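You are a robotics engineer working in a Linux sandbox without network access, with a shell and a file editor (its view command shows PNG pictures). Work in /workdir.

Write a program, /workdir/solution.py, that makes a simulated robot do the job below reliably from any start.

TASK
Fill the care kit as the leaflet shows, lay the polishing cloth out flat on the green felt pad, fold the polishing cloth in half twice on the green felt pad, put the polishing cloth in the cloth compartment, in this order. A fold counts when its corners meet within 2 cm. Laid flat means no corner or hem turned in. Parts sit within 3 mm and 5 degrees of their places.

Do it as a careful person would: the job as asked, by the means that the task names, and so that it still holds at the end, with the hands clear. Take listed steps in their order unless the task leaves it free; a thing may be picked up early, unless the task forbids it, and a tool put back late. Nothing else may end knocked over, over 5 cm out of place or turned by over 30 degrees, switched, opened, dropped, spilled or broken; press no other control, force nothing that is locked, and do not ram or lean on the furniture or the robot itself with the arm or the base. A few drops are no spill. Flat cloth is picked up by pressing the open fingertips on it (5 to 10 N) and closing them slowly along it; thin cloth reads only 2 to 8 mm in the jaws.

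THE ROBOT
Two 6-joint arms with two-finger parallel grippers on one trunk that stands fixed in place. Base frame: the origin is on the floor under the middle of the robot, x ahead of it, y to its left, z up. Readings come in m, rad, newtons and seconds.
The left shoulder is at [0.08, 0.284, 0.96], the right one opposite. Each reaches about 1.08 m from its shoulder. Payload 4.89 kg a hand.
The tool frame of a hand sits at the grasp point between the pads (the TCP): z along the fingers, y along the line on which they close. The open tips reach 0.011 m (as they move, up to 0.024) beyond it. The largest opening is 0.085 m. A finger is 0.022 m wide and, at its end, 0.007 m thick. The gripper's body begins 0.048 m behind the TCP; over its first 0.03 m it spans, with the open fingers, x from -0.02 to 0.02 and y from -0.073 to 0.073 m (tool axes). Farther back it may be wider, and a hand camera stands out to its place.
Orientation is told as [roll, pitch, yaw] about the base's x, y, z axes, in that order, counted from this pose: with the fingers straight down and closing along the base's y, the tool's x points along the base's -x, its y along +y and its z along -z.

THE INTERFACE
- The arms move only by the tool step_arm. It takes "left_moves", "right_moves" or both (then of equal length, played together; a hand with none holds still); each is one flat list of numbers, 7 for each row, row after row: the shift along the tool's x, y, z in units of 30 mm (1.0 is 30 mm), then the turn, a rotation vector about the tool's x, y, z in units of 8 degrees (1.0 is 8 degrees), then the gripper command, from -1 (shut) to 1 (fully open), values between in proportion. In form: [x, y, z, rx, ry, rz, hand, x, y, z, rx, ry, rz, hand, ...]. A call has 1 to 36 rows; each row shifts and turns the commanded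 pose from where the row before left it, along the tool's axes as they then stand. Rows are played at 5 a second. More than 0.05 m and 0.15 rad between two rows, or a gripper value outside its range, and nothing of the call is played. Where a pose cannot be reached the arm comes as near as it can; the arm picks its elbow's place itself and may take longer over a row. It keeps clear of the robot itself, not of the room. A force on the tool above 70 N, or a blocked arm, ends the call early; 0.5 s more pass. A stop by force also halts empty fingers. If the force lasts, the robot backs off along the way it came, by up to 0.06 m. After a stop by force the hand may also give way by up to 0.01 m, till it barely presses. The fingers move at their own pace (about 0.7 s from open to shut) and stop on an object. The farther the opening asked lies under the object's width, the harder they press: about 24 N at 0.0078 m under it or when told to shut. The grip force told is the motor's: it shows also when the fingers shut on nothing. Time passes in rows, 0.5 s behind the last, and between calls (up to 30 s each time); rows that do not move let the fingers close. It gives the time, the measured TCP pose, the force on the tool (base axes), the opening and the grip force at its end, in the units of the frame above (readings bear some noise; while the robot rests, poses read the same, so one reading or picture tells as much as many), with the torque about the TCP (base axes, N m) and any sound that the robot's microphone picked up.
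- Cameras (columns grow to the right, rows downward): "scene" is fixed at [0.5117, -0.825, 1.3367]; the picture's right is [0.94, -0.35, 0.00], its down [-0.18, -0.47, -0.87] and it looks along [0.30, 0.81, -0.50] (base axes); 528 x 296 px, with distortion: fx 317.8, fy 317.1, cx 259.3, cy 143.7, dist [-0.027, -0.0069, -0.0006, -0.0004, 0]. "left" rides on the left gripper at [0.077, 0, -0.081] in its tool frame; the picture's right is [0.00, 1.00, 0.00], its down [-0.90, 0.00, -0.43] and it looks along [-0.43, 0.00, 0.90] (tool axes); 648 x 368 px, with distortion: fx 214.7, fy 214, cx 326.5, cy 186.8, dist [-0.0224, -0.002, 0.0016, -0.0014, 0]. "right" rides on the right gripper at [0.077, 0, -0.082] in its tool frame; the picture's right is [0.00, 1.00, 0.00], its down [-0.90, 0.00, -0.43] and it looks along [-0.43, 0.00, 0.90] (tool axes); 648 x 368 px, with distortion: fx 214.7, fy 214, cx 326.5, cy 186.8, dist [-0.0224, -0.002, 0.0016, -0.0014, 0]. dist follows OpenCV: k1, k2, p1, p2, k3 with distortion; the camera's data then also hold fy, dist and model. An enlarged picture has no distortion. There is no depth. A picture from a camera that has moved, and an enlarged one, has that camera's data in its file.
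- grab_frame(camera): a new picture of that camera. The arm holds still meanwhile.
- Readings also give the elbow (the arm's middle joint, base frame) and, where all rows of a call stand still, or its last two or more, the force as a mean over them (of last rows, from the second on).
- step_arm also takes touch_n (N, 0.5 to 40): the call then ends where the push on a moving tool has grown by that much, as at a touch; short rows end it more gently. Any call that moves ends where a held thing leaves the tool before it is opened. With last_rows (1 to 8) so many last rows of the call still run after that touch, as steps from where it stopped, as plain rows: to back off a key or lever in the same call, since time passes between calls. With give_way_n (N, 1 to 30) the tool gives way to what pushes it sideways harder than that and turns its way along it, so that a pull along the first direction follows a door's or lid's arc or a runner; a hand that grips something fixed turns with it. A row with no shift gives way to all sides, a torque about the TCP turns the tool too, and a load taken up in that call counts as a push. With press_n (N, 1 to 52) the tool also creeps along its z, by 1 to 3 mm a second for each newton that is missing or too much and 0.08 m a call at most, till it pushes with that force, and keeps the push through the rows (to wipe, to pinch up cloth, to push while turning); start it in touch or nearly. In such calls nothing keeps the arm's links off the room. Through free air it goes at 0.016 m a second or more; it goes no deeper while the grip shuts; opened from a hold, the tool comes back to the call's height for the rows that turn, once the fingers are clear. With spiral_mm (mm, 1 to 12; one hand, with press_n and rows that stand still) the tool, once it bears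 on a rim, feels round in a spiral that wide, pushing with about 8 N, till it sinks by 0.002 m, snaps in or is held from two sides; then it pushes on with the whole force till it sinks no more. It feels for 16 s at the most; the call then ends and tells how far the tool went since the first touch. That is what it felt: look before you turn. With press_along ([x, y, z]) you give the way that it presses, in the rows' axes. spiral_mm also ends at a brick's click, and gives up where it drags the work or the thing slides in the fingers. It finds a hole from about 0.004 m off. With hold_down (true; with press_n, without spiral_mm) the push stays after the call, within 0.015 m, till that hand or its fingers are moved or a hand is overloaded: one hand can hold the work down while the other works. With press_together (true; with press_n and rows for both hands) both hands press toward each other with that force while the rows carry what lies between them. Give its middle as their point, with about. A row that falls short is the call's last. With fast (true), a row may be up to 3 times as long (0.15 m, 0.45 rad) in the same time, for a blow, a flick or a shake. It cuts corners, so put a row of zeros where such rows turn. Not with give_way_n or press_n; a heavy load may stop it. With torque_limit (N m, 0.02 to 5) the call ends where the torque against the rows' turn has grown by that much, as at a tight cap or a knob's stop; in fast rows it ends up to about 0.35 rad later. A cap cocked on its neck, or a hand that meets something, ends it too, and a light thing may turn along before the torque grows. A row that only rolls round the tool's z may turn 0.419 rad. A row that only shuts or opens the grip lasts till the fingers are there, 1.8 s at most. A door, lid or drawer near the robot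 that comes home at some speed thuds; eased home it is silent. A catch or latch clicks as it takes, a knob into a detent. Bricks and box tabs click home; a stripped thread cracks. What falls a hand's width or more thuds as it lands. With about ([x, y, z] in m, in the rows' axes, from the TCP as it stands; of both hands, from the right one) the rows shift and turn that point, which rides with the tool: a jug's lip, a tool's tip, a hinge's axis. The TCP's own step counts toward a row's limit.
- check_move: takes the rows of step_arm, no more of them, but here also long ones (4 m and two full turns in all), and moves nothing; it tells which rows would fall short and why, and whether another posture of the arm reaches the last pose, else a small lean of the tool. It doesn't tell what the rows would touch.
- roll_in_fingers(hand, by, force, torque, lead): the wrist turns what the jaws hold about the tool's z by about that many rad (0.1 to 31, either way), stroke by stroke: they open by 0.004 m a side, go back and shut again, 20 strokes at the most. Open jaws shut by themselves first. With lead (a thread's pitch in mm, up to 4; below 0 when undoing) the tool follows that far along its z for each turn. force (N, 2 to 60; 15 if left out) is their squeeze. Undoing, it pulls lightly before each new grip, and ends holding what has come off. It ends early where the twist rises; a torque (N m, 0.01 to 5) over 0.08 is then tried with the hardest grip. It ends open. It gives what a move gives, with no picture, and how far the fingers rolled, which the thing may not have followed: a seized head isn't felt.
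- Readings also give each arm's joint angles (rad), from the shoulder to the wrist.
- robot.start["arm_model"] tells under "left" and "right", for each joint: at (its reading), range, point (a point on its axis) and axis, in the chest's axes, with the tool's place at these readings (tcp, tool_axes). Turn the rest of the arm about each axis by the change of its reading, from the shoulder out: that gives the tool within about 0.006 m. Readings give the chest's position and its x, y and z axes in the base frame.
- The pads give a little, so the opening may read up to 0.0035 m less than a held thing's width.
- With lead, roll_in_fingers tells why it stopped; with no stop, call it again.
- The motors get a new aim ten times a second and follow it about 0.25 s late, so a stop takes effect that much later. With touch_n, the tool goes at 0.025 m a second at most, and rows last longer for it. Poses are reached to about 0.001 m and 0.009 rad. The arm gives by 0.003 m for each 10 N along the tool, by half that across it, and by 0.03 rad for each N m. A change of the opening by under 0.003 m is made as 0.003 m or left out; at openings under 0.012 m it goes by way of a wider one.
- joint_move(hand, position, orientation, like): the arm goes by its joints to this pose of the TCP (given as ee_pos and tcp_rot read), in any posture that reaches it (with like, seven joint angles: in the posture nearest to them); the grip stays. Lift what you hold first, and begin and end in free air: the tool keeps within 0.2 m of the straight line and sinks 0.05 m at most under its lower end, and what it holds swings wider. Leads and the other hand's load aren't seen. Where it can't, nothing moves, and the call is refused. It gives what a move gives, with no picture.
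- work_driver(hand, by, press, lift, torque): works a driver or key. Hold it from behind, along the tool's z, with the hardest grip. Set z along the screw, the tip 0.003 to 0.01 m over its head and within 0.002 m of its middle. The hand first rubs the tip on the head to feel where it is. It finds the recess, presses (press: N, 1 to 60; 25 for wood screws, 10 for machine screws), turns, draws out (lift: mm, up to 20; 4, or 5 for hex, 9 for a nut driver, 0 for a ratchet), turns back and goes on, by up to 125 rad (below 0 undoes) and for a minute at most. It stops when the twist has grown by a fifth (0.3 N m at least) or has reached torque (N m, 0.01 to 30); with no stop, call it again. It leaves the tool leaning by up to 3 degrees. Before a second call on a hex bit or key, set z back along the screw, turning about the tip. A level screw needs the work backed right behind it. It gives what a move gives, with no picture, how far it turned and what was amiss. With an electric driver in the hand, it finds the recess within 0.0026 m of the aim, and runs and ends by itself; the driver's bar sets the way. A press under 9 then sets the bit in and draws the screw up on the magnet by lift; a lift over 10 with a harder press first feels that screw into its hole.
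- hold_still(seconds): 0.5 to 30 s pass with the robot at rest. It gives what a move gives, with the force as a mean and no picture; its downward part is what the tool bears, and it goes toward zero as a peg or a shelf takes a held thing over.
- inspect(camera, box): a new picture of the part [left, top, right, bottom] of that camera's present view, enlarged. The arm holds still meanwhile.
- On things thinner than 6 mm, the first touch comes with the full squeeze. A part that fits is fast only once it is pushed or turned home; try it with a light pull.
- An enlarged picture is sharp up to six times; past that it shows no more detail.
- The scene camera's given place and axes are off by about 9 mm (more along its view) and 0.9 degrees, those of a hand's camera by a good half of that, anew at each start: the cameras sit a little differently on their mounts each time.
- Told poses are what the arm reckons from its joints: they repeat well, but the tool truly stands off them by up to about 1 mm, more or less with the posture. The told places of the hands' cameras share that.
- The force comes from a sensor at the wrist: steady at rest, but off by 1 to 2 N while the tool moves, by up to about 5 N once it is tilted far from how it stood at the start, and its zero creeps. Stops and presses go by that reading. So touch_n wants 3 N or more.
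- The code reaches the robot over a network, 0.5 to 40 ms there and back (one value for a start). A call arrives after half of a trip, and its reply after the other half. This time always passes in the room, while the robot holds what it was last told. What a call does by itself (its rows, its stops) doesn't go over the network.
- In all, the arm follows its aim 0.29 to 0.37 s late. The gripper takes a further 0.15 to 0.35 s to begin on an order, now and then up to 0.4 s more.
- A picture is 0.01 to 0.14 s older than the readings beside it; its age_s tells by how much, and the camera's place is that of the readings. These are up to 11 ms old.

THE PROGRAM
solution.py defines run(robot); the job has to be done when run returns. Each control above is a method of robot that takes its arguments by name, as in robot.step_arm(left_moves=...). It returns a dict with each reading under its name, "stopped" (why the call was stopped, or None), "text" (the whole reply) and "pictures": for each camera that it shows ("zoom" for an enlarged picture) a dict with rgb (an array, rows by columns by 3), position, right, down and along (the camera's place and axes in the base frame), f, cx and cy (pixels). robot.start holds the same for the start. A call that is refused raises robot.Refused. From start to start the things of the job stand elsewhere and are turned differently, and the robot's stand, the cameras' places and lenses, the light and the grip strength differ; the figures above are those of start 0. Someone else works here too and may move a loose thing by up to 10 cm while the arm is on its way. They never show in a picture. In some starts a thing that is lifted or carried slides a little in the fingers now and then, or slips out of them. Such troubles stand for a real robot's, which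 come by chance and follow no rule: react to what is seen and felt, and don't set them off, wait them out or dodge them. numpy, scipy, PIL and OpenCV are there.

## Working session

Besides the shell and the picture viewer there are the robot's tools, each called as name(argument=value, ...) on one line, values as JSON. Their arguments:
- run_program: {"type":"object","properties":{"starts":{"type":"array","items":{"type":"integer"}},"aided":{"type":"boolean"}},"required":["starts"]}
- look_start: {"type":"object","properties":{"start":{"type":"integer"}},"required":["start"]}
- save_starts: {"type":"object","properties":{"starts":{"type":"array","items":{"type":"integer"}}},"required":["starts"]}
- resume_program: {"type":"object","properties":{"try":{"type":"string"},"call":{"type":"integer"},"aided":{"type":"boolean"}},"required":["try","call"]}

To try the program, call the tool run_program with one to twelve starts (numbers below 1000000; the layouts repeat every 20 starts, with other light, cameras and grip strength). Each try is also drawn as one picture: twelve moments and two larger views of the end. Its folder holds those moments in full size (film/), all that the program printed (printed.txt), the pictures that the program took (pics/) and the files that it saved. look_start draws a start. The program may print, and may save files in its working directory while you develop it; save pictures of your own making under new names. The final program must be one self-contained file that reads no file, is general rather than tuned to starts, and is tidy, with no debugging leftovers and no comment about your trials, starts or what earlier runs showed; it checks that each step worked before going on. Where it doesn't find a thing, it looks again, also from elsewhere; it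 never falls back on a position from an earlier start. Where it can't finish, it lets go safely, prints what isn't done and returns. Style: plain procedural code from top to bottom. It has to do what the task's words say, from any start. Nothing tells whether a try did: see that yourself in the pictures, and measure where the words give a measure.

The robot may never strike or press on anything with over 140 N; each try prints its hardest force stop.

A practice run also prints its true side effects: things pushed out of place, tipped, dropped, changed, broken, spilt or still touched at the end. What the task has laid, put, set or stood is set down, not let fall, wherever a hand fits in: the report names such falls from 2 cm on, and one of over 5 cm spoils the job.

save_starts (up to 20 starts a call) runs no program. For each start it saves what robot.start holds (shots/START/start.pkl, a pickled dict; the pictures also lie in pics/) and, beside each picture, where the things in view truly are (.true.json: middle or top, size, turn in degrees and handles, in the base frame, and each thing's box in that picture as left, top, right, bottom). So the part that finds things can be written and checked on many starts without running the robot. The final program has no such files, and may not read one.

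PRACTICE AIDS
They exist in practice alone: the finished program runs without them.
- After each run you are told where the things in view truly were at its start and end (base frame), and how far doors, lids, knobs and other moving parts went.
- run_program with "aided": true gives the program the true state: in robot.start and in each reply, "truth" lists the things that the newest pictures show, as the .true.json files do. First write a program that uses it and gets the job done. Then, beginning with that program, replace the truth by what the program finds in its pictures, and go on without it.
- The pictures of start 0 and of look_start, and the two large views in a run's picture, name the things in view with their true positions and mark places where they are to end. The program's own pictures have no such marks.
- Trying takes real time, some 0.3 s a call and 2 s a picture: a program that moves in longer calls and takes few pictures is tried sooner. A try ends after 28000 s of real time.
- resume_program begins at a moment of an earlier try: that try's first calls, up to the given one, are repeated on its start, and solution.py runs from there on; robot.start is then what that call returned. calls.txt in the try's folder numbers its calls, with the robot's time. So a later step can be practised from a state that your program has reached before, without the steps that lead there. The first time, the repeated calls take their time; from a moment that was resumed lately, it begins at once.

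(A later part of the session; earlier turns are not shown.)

View /workdir/v/a.png

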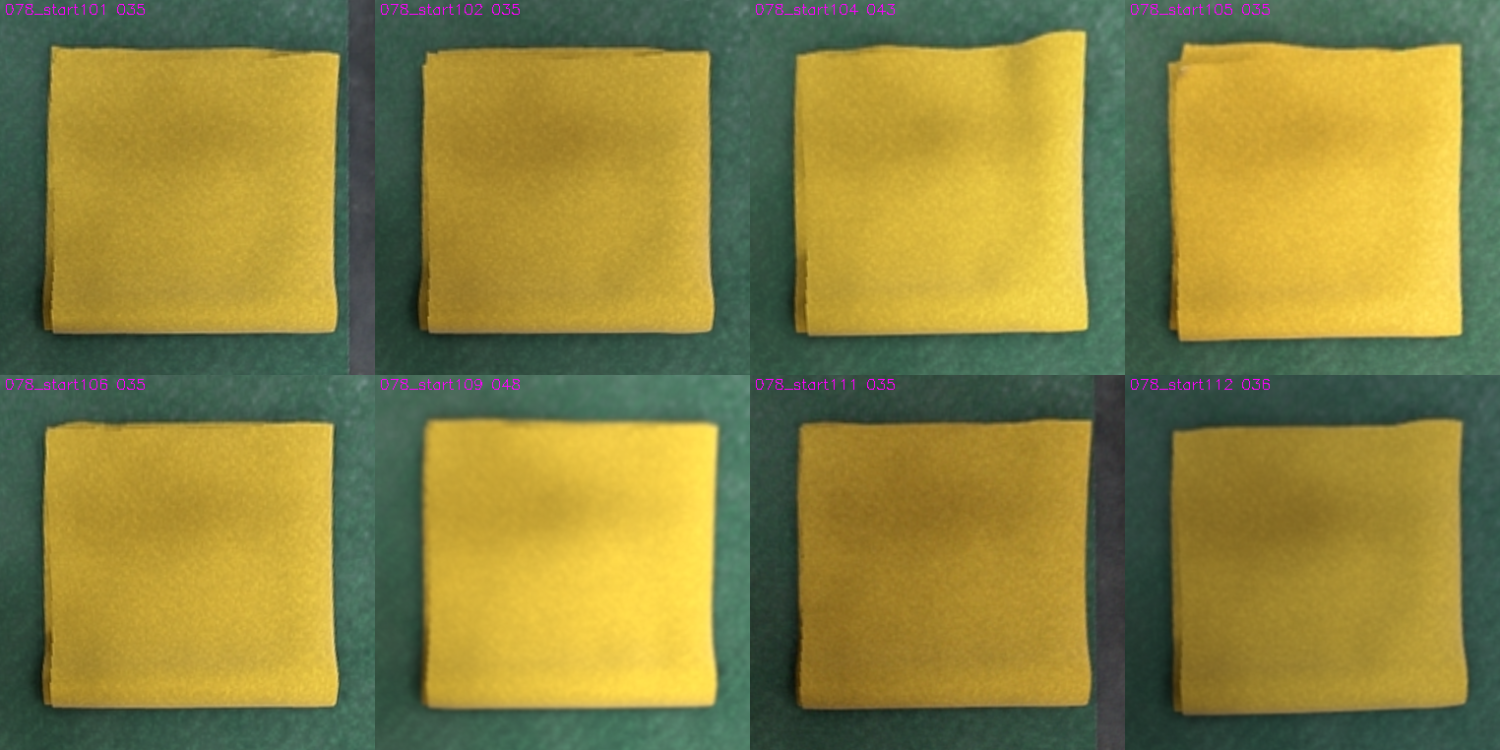

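```bash
cd /workdir; ls; wc -l src/*.py; cat src/00_head.py src/10_motion.py src/20_vision.py
```

```text
__pycache__
dev
mk.sh
mont.py
pics
runs
shots
solution.py
src
stack.py
start0
tab.py
v
   47 src/00_head.py
  152 src/10_motion.py
  266 src/20_vision.py
  219 src/30_find.py
  103 src/35_survey.py
  243 src/40_kit.py
  215 src/50_spread.py
  276 src/60_fold.py
   34 src/70_run.py
 1555 total
"""Fill the care kit, lay the polishing cloth flat, fold it twice and put it in its compartment."""
import cv2
import numpy as np
from scipy import ndimage
from scipy.spatial import ConvexHull
from scipy.spatial.transform import Rotation

HANDS = ("left", "right")
UP = np.array([0.0, 0.0, 1.0])
QUARTER = np.pi / 2

# What the robot knows at the moment: last readings, grip commands, camera corrections, things found.
S = {}


def vec(*values):
    return np.array(values, float)


def unit(v):
    return v / (np.linalg.norm(v) + 1e-12)


def heading(angle):
    return vec(np.cos(angle), np.sin(angle), 0)


def bearing(v):
    return float(np.arctan2(v[1], v[0]))


def wrap(angle, period=2 * np.pi):
    return (angle + period / 2) % period - period / 2


def turn(angle):
    return Rotation.from_rotvec([0, 0, angle]).as_matrix()


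def at_height(p, z):
    return vec(p[0], p[1], z)


def apart(a, b):
    return float(np.hypot(a[0] - b[0], a[1] - b[1]))


# ---------------------------------------------------------------- moving the arms
#
# A pose is [x, y, z, yaw, lean x, lean y]: the place of the shut fingertips, the turn of the hand
# about its fingers, and the way in which the fingers are tipped from straight down (rad).

FINGERS_DOWN = np.diag([-1.0, 1.0, -1.0])
TIP = 0.023
WIDEST = 0.085
LONGEST_STRETCH = 0.80


def pose(tip, yaw=0.0, lean=(0.0, 0.0)):
    return vec(tip[0], tip[1], tip[2], yaw, lean[0], lean[1])


def shifted(q, by):
    return q + np.r_[by, 0, 0, 0]


def tool_axes(q):
    return Rotation.from_rotvec([q[5], -q[4], 0]).as_matrix() @ turn(q[3]) @ FINGERS_DOWN


def tip_shortfall(width):
    """How far open fingertips stay behind the place of shut ones."""
    return 0.013 * (width / WIDEST) ** 2.7


def finger_boxes(width):
    """One finger and its half of the gripper's body, as boxes in the tool's axes, from the shut tip."""
    end, half = -tip_shortfall(width), width / 2
    return [((-0.011, half, end - 0.012), (0.011, half + 0.008, end)),
            ((-0.011, half, end - 0.039), (0.011, half + 0.013, end - 0.012)),
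            ((-0.014, half, end - 0.057), (0.014, half + 0.027, end - 0.036)),
            ((-0.020, 0.4 * half + 0.003, -0.087), (0.020, 0.5 * half + 0.053, end - 0.058)),
            ((-0.020, 0.0, -0.100), (0.020, 0.047, -0.071))]


def pose_of(tip, axes):
    lean = unit(axes[:2, 2]) * np.arccos(np.clip(-axes[2, 2], -1, 1))
    return pose(tip, bearing((tool_axes(pose(tip, 0, lean)) @ FINGERS_DOWN).T @ -axes[:, 0]), lean)


def here(hand):
    axes = Rotation.from_euler("xyz", S["now"][hand + "_tcp_rot"]).as_matrix() @ FINGERS_DOWN
    q = pose_of(vec(*S["now"][hand + "_ee_pos"]) + TIP * axes[:, 2], axes)
    outward = arm_plane(hand, q[:3] - 0.265 * axes[:, 2])
    q[3] = outward + wrap(q[3] - outward)
    return q


def opening(hand):
    return S["now"][hand + "_width"]


def arm_plane(hand, wrist):
    """Bearing of the plane in which the arm bends when its wrist is at this point."""
    out = wrist - S["base"][hand]
    side = 0.134 if hand == "left" else -0.134
    return bearing(out) + np.arcsin(np.clip(side / np.hypot(out[0], out[1]), -1, 1))


def stretch(hand, q):
    """Distance that upper arm and forearm have to span for a pose."""
    along = tool_axes(q)[:, 2]
    wrist = q[:3] - 0.265 * along
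    across = heading(arm_plane(hand, wrist) + QUARTER)
    span = wrist - 0.1 * unit(np.cross(along, across)) - S["base"][hand]
    return np.linalg.norm(span - across * (span @ across))


def reachable(hand, tip, yaw=0.0, lean=(0.0, 0.0)):
    """The pose, with the fingers tipped outward no more than the arm's reach demands."""
    outward = unit((tip - S["base"][hand])[:2])
    for extra in np.arange(0, 1.0, 0.02):
        q = pose(tip, yaw, np.add(lean, extra * outward))
        if stretch(hand, q) < LONGEST_STRETCH:
            break
    return q


def rows_between(a, b, count, width):
    rows = []
    points = [a + (b - a) * k / count for k in range(count + 1)]
    for p, q in zip(points, points[1:]):
        was, will = tool_axes(p), tool_axes(q)
        shift = was.T @ (q[:3] - TIP * will[:, 2] - p[:3] + TIP * was[:, 2])
        spin = Rotation.from_matrix(was.T @ will).as_rotvec()
        grip = np.clip(2 * width / WIDEST - 1, -1, 1)
        rows.append([float(v) for v in (*shift / 0.03, *spin / np.radians(8), grip)])
    return rows


def follow(ways, step=0.04, widths=None, **options):
    """Play poses for one hand or, in step, for both. Returns whether the last ones were reached."""
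    rows = {hand: [] for hand in ways}
    last = {hand: here(hand) for hand in ways}
    for k in range(len(next(iter(ways.values())))):
        count = 1
        for hand, way in ways.items():
            change = way[k] - last[hand]
            turning = abs(change[3]) + np.linalg.norm(change[4:])
            count = max(count, np.ceil(np.linalg.norm(change[:3]) / step), np.ceil(turning / 0.14))
        for hand, way in ways.items():
            if widths is not None:
                S["grip"][hand] = widths[k]
            rows[hand] += rows_between(last[hand], way[k], int(count), S["grip"][hand])
            last[hand] = way[k]
    for first in range(0, len(next(iter(rows.values()))), 36):
        moves = {hand + "_moves": sum(rows[hand][first:first + 36], []) for hand in ways}
        S["now"] = S["robot"].step_arm(**moves, **options)
        if S["now"]["stopped"] or "reach" in S["now"]["text"] or "would meet" in S["now"]["text"]:
            break
    return not S["now"]["stopped"] and all(
        np.linalg.norm(here(hand)[:3] - last[hand][:3]) < 0.012 for hand in ways)


def move(hand, *way, step=0.04, width=None, **options):
    if width is not None:
        S["grip"][hand] = width
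    return follow({hand: way}, step, **options)


def settle(hand, q):
    """Take out what the arm still lags behind a pose."""
    if np.linalg.norm(here(hand)[:3] - q[:3]) > 0.0014:
        move(hand, q)


def set_grip(hands, width):
    follow({hand: [here(hand)] * 2 for hand in hands}, widths=[width] * 2)


def touched():
    return "as was asked" in (S["now"]["stopped"] or "")


def begin(robot):
    start = robot.start
    chest = vec(*start["chest position"])
    S.clear()
    S.update(robot=robot, now=start, grey={}, mount={}, grip={}, base={}, camera={})
    for hand in HANDS:
        S["mount"][hand] = np.zeros(6)
        S["grip"][hand] = opening(hand)
        S["base"][hand] = chest + start["arm_model"][hand]["point"][0]
        q, pic = here(hand), start["pictures"][hand]
        view = np.column_stack([pic["right"], pic["down"], pic["along"]])
        lens = {key: pic[key] for key in ("f", "fy", "cx", "cy", "dist") if key in pic}
        S["camera"][hand] = (tool_axes(q).T @ (pic["position"] - q[:3]), tool_axes(q).T @ view, lens, pic["rgb"].shape)


# ---------------------------------------------------------------- pictures and geometry

# How far a hand camera may sit off its told place (m) and axes (rad).
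MOUNT_SPREAD = vec(0.003, 0.003, 0.008, 0.006, 0.006, 0.006)

# Colours as ranges of log(red / green), log(green / blue) and log(brightness), against the table's grey.
TONES = {
    "felt": ((-2.0, -0.13), (-0.1, 0.6), (-1.0, 2.0)),
    "pine": ((-0.04, 0.22), (0.10, 0.50), (0.45, 3.0)),
    "beech": ((0.06, 0.32), (0.17, 0.48), (0.55, 3.0)),
    "cork": ((0.17, 0.42), (0.27, 0.60), (0.45, 3.0)),
    "yellow": ((-0.10, 0.30), (0.33, 3.0), (0.15, 3.0)),
    "brown": ((0.28, 1.00), (0.33, 2.0), (-0.3, 0.80)),
    "red": ((0.50, 2.00), (-0.02, 0.40), (-0.2, 2.0)),
    "black": ((-0.20, 0.25), (-0.20, 0.28), (-4.0, -0.55)),
    "cloth": ((0.02, 0.45), (0.28, 3.0), (-0.9, 3.0)),
    "cloth on pine": ((-0.05, 0.45), (0.48, 3.0), (-0.9, 3.0)),
    "table": ((-0.10, 0.12), (-0.10, 0.12), (-0.9, 0.45)),
}


def aimed(pic, mount):
    """The picture with its camera's place and axes corrected by a mount error."""
    axes = np.column_stack([pic["right"], pic["down"], pic["along"]])
    focal = vec(pic["f"], pic.get("fy", pic["f"]))
    return dict(pic, eye=pic["position"] + axes @ mount[:3], focal=focal,
                axes=axes @ Rotation.from_rotvec(mount[3:]).as_matrix())


def distorted(pic, xy):
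    k1, k2, p1, p2, k3 = pic.get("dist", (0, 0, 0, 0, 0))
    x, y = xy[..., 0], xy[..., 1]
    r2 = np.minimum(x * x + y * y, 4.0)
    k = 1 + r2 * (k1 + r2 * (k2 + r2 * k3))
    return np.stack([x * k + 2 * p1 * x * y + p2 * (r2 + 2 * x * x),
                     y * k + 2 * p2 * x * y + p1 * (r2 + 2 * y * y)], -1)


def project(pic, points):
    local = (points - pic["eye"]) @ pic["axes"]
    xy = local[..., :2] / np.maximum(local[..., 2:], 1e-3)
    return distorted(pic, xy) * pic["focal"] + (pic["cx"], pic["cy"])


def rays(pic, pixels):
    seen = (np.asarray(pixels, float) - (pic["cx"], pic["cy"])) / pic["focal"]
    xy = seen
    for _ in range(6):
        xy = xy + seen - distorted(pic, xy)
    return np.concatenate([xy, np.ones_like(xy[..., :1])], -1) @ pic["axes"].T


def on_level(pic, pixels, z):
    """Where the lines of sight through these pixels meet the height z."""
    ray = rays(pic, pixels)
    return pic["eye"] + ray * ((z - pic["eye"][2]) / np.minimum(ray[..., 2], -1e-3))[..., None]


def sample(pic, image, points):
    pixels = project(pic, points).astype(np.float32)
    flat = pixels.reshape(-1, pixels.shape[-2], 2)
    values = cv2.remap(image, flat[..., 0], flat[..., 1], cv2.INTER_LINEAR)
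    return values.reshape(pixels.shape[:-1] + image.shape[2:])


def grid(centre, half, z, cell):
    """Points of a level square; rows run along x and columns along y."""
    steps = np.arange(-round(half / cell), round(half / cell) + 1) * cell
    x, y = np.meshgrid(centre[0] + steps, centre[1] + steps, indexing="ij")
    return np.stack([x, y, np.full_like(x, z)], -1)


def box_corners(low, high):
    return np.array([(x, y, z) for x in (low[0], high[0]) for y in (low[1], high[1]) for z in (low[2], high[2])])


def blot(pic, mask, points):
    pixels = np.clip(project(pic, points), -5000, 5000)
    cv2.fillConvexPoly(mask, cv2.convexHull(np.round(pixels).astype(np.int32)), 0)


def prepared(pic, hand, q, width):
    """A hand camera's picture, with its colours balanced and a mask of what the fingers leave free."""
    pic = aimed(pic, S["mount"][hand])
    free = np.ones(pic["rgb"].shape[:2], np.float32)
    for low, high in finger_boxes(width):
        for side in (1, -1):
            corners = box_corners(np.subtract(low, 0.003), np.add(high, 0.003)) * (1, side, 1)
            blot(pic, free, q[:3] + corners @ tool_axes(q).T)
    colour = cv2.GaussianBlur(pic["rgb"].astype(np.float32), (0, 0), 0.7) + 4
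    light = colour.mean(-1)
    dim = (free > 0) & (light > 30) & (light < 140)
    if hand not in S["grey"]:
        plain = dim & (np.ptp(colour, axis=-1) < 0.3 * light) & (colour[..., 1] < 1.12 * colour[..., 0])
        S["grey"][hand] = np.median(colour[plain], 0)
    relative = np.log(colour / S["grey"][hand])
    tones = np.dstack([relative[..., 0] - relative[..., 1], relative[..., 1] - relative[..., 2], relative.max(-1)])
    plain = dim & (np.abs(tones[..., :2]).max(-1) < 0.08)
    level = np.median(tones[..., 2][plain]) if plain.mean() > 0.03 else 0.0
    tones[..., 2] -= level
    burnt_out = colour[..., :2] > 250
    tones[..., :2] = np.where(burnt_out, np.maximum(tones[..., :2], (0.08, 0.14)), tones[..., :2])
    balanced = np.exp(relative - level).astype(np.float32)
    return dict(pic, free=free, tones=tones.astype(np.float32), balanced=balanced, hand=hand)


def likeness(pic, tone):
    """For each pixel, from 0 to 1, how well it has this colour."""
    low, high = np.transpose(TONES[tone])
    inside = np.minimum(pic["tones"] - low, high - pic["tones"]) / (0.06, 0.08, 0.2)
    return np.clip(inside.min(-1) + 0.5, 0, 1).astype(np.float32)


def mix(pic, red, green, blue):
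    return pic["balanced"] @ np.float32((red, green, blue))


def look(hand, at=None, size=None):
    """A picture from a hand; with a point and a size (m), an enlarged one of that place."""
    if at is None:
        pic = S["robot"].grab_frame(camera=hand)["pictures"][hand]
    else:
        q = here(hand)
        axes = tool_axes(q)
        eye, view, lens, (rows, columns, _) = S["camera"][hand]
        camera = dict(lens, position=q[:3] + axes @ eye)
        camera.update(zip(("right", "down", "along"), (axes @ view).T))
        camera = aimed(camera, S["mount"][hand])
        rim = project(camera, at + size / 2 * np.array([heading(a) for a in np.arange(8) * np.pi / 4]))
        low = np.clip(rim.min(0), 0, (columns - 60, rows - 40))
        high = np.clip(rim.max(0), low + (60, 40), (columns, rows))
        pic = S["robot"].inspect(camera=hand, box=[int(v) for v in (*low, *high)])["pictures"]["zoom"]
    return prepared(pic, hand, here(hand), opening(hand))


def plan_view(pics, tone, centre, half, heights, cell, unseen=0.0, strict=False):
    """Map of where a colour stands at these heights; if strict, in every picture that sees the place."""
    least, total, count = 1.0, 0.0, 0
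    for pic in pics:
        image = np.dstack([likeness(pic, tone) * pic["free"], pic["free"]])
        layer = np.mean([sample(pic, image, grid(centre, half, z, cell)) for z in heights], 0)
        seen = layer[..., 1] > 0.45
        share = layer[..., 0] / np.maximum(layer[..., 1], 0.85)
        least, total, count = np.minimum(least, np.where(seen, share, 1)), total + seen * share, count + seen
    mean = total / np.maximum(count, 1)
    return np.where(count > 0, (least + mean) / 2 if strict else mean, unseen)


def best_match(plan, centre, cell, size, yaws, border, allowed=None):
    """Where a disc (size: diameter) or rectangle (size: two sides) stands out best on a map."""
    reach = int((np.linalg.norm(size) / 2 + border) / cell) + 2
    local = grid((0, 0), reach * cell, 0, cell)
    best = (-1.0, None, 0.0)
    for yaw in yaws:
        if np.size(size) == 1:
            beyond = np.linalg.norm(local, axis=-1) - size / 2
        else:
            beyond = (np.abs(local @ turn(yaw))[..., :2] - np.divide(size, 2)).max(-1)
        inside, ring = beyond < 0, (beyond > 0) & (beyond < border)
        kernel = (inside / inside.sum() - ring / ring.sum()).astype(np.float32)
        score = cv2.filter2D(plan.astype(np.float32), -1, kernel, borderType=cv2.BORDER_CONSTANT)
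        if allowed is not None:
            score[~allowed] = -1
        index = np.unravel_index(score.argmax(), score.shape)
        if score[index] > best[0]:
            best = (float(score[index]), centre[:2] + (vec(*index) - plan.shape[0] // 2) * cell, yaw)
    return best


def snap(pic, image, points, normals, reach):
    """Along each normal, the offset at which the image falls most steeply, and by how much."""
    offsets = np.linspace(-reach, reach, 41)
    lines = points[:, None] + offsets[None, :, None] * normals[:, None]
    profile = sample(pic, image, lines)
    pixel = np.linalg.norm(points - pic["eye"], axis=1).mean() / pic["focal"][0]
    slope = -ndimage.gaussian_filter1d(profile, max(1.0, 0.7 * pixel / (reach / 20)), order=1, mode="nearest")
    best = np.clip(slope.argmax(1), 1, 39)
    index = np.arange(len(points))
    before, peak, after = slope[index, best - 1], slope[index, best], slope[index, best + 1]
    fine = np.clip(0.5 * (before - after) / np.minimum(before - 2 * peak + after, -1e-9), -1, 1)
    span = int(np.clip(2.5 * pixel / (reach / 20), 4, 15))
    fall = profile[index, np.maximum(best - span, 0)] - profile[index, np.minimum(best + span, 40)]
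    usable = (sample(pic, pic["free"], lines).min(1) > 0.99) & (best > 1) & (best < 39)
    return offsets[best] + fine * reach / 20, np.where(usable, fall, 0.0)


def rectangle_edges(centre, size, z, spacing=0.008, margin=0.004):
    """Points along a level rectangle, with their outward normals."""
    points, normals = [], []
    for k in range(4):
        out, along = heading(k * QUARTER), heading((k + 1) * QUARTER)
        half = size[(k + 1) % 2] / 2 - margin
        for t in np.linspace(-half, half, int(2 * half / spacing) + 2):
            points.append(at_height(centre, z) + out * size[k % 2] / 2 + along * t)
            normals.append(out)
    return np.array(points), np.array(normals)


def circle_edges(centre, diameter, z, count=24):
    normals = np.array([heading(a) for a in np.arange(count) * 2 * np.pi / count])
    return at_height(centre, z) + normals * diameter / 2, normals


def placed(place, points):
    """Points of a thing that stands at place = [x, y, z, yaw], in the base frame."""
    return place[:3] + points @ turn(place[3]).T


def block_outline(pic, place, size, spacing=0.008):
    """The edges of a block that stand out against the table: its top's far ones and its foot's near ones."""
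    points, normals = rectangle_edges((0, 0), size, size[2], spacing)
    facing = ((pic["eye"] - placed(place, points)) * (normals @ turn(place[3]).T)).sum(1) > 0
    points[facing, 2] = 0
    return points, normals


def fit_edges(pics, place, model, reaches, free=(0, 1, 3), calibrate=False):
    """Move a thing's model till its edges lie on those in the pictures.

    model(pic, place) lists (image, points, normals, least fall) in the thing's own frame. With
    calibrate, the camera's mount error is fitted as well. Returns the place and the share of
    the edge points that were met.
    """
    place, free, hand = np.array(place, float), list(free), pics[0]["hand"]
    mount, met = S["mount"][hand], 0.0
    for reach in reaches:
        found, asked = [], 0
        for pic in pics:
            pic = aimed(pic, mount)
            for image, points, normals, least in model(pic, place):
                world, outward = placed(place, points), normals @ turn(place[3]).T
                offset, fall = snap(pic, image, world, outward, reach)
                good = fall > least
                asked += (sample(pic, pic["free"], world[None])[0] > 0.99).sum()
                pixels = project(pic, world + offset[:, None] * outward)
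                found.append((pic, points[good], normals[good], pixels[good]))
        if sum(len(f[1]) for f in found) < 8:
            return place, 0.0

        def misfit(x):
            trial = place.copy()
            trial[free] = x[:len(free)]
            out = []
            for pic, points, normals, pixels in found:
                world = placed(trial, points)
                seen = on_level(aimed(pic, x[len(free):] if calibrate else mount), pixels, world[:, 2])
                out.append(((seen - world) * (normals @ turn(trial[3]).T)).sum(1))
            return np.concatenate(out)

        x = np.r_[place[free], mount] if calibrate else place[free]
        prior = np.r_[np.zeros(len(free)), 0.0015 / MOUNT_SPREAD][:len(x)]
        error = misfit(x)
        slopes = np.column_stack([(misfit(x + 1e-4 * e) - error) / 1e-4 for e in np.eye(len(x))])
        change = np.zeros(len(x))
        for scale in np.geomspace(reach, max(reach / 8, 0.0005), 8):
            weight = 1 / (1 + ((error + slopes @ change) / scale) ** 2) ** 2
            normal = slopes.T @ (slopes * weight[:, None]) + np.diag(prior ** 2 + 1e-6)
            change = -np.linalg.solve(normal, slopes.T @ (weight * error) + prior ** 2 * x)
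        x = x + change
        place[free] = x[:len(free)]
        mount = x[len(free):] if calibrate else mount
        met = (np.abs(misfit(x)) < 0.0012).sum() / max(asked, 1)
    S["mount"][hand] = mount
    return place, met
```

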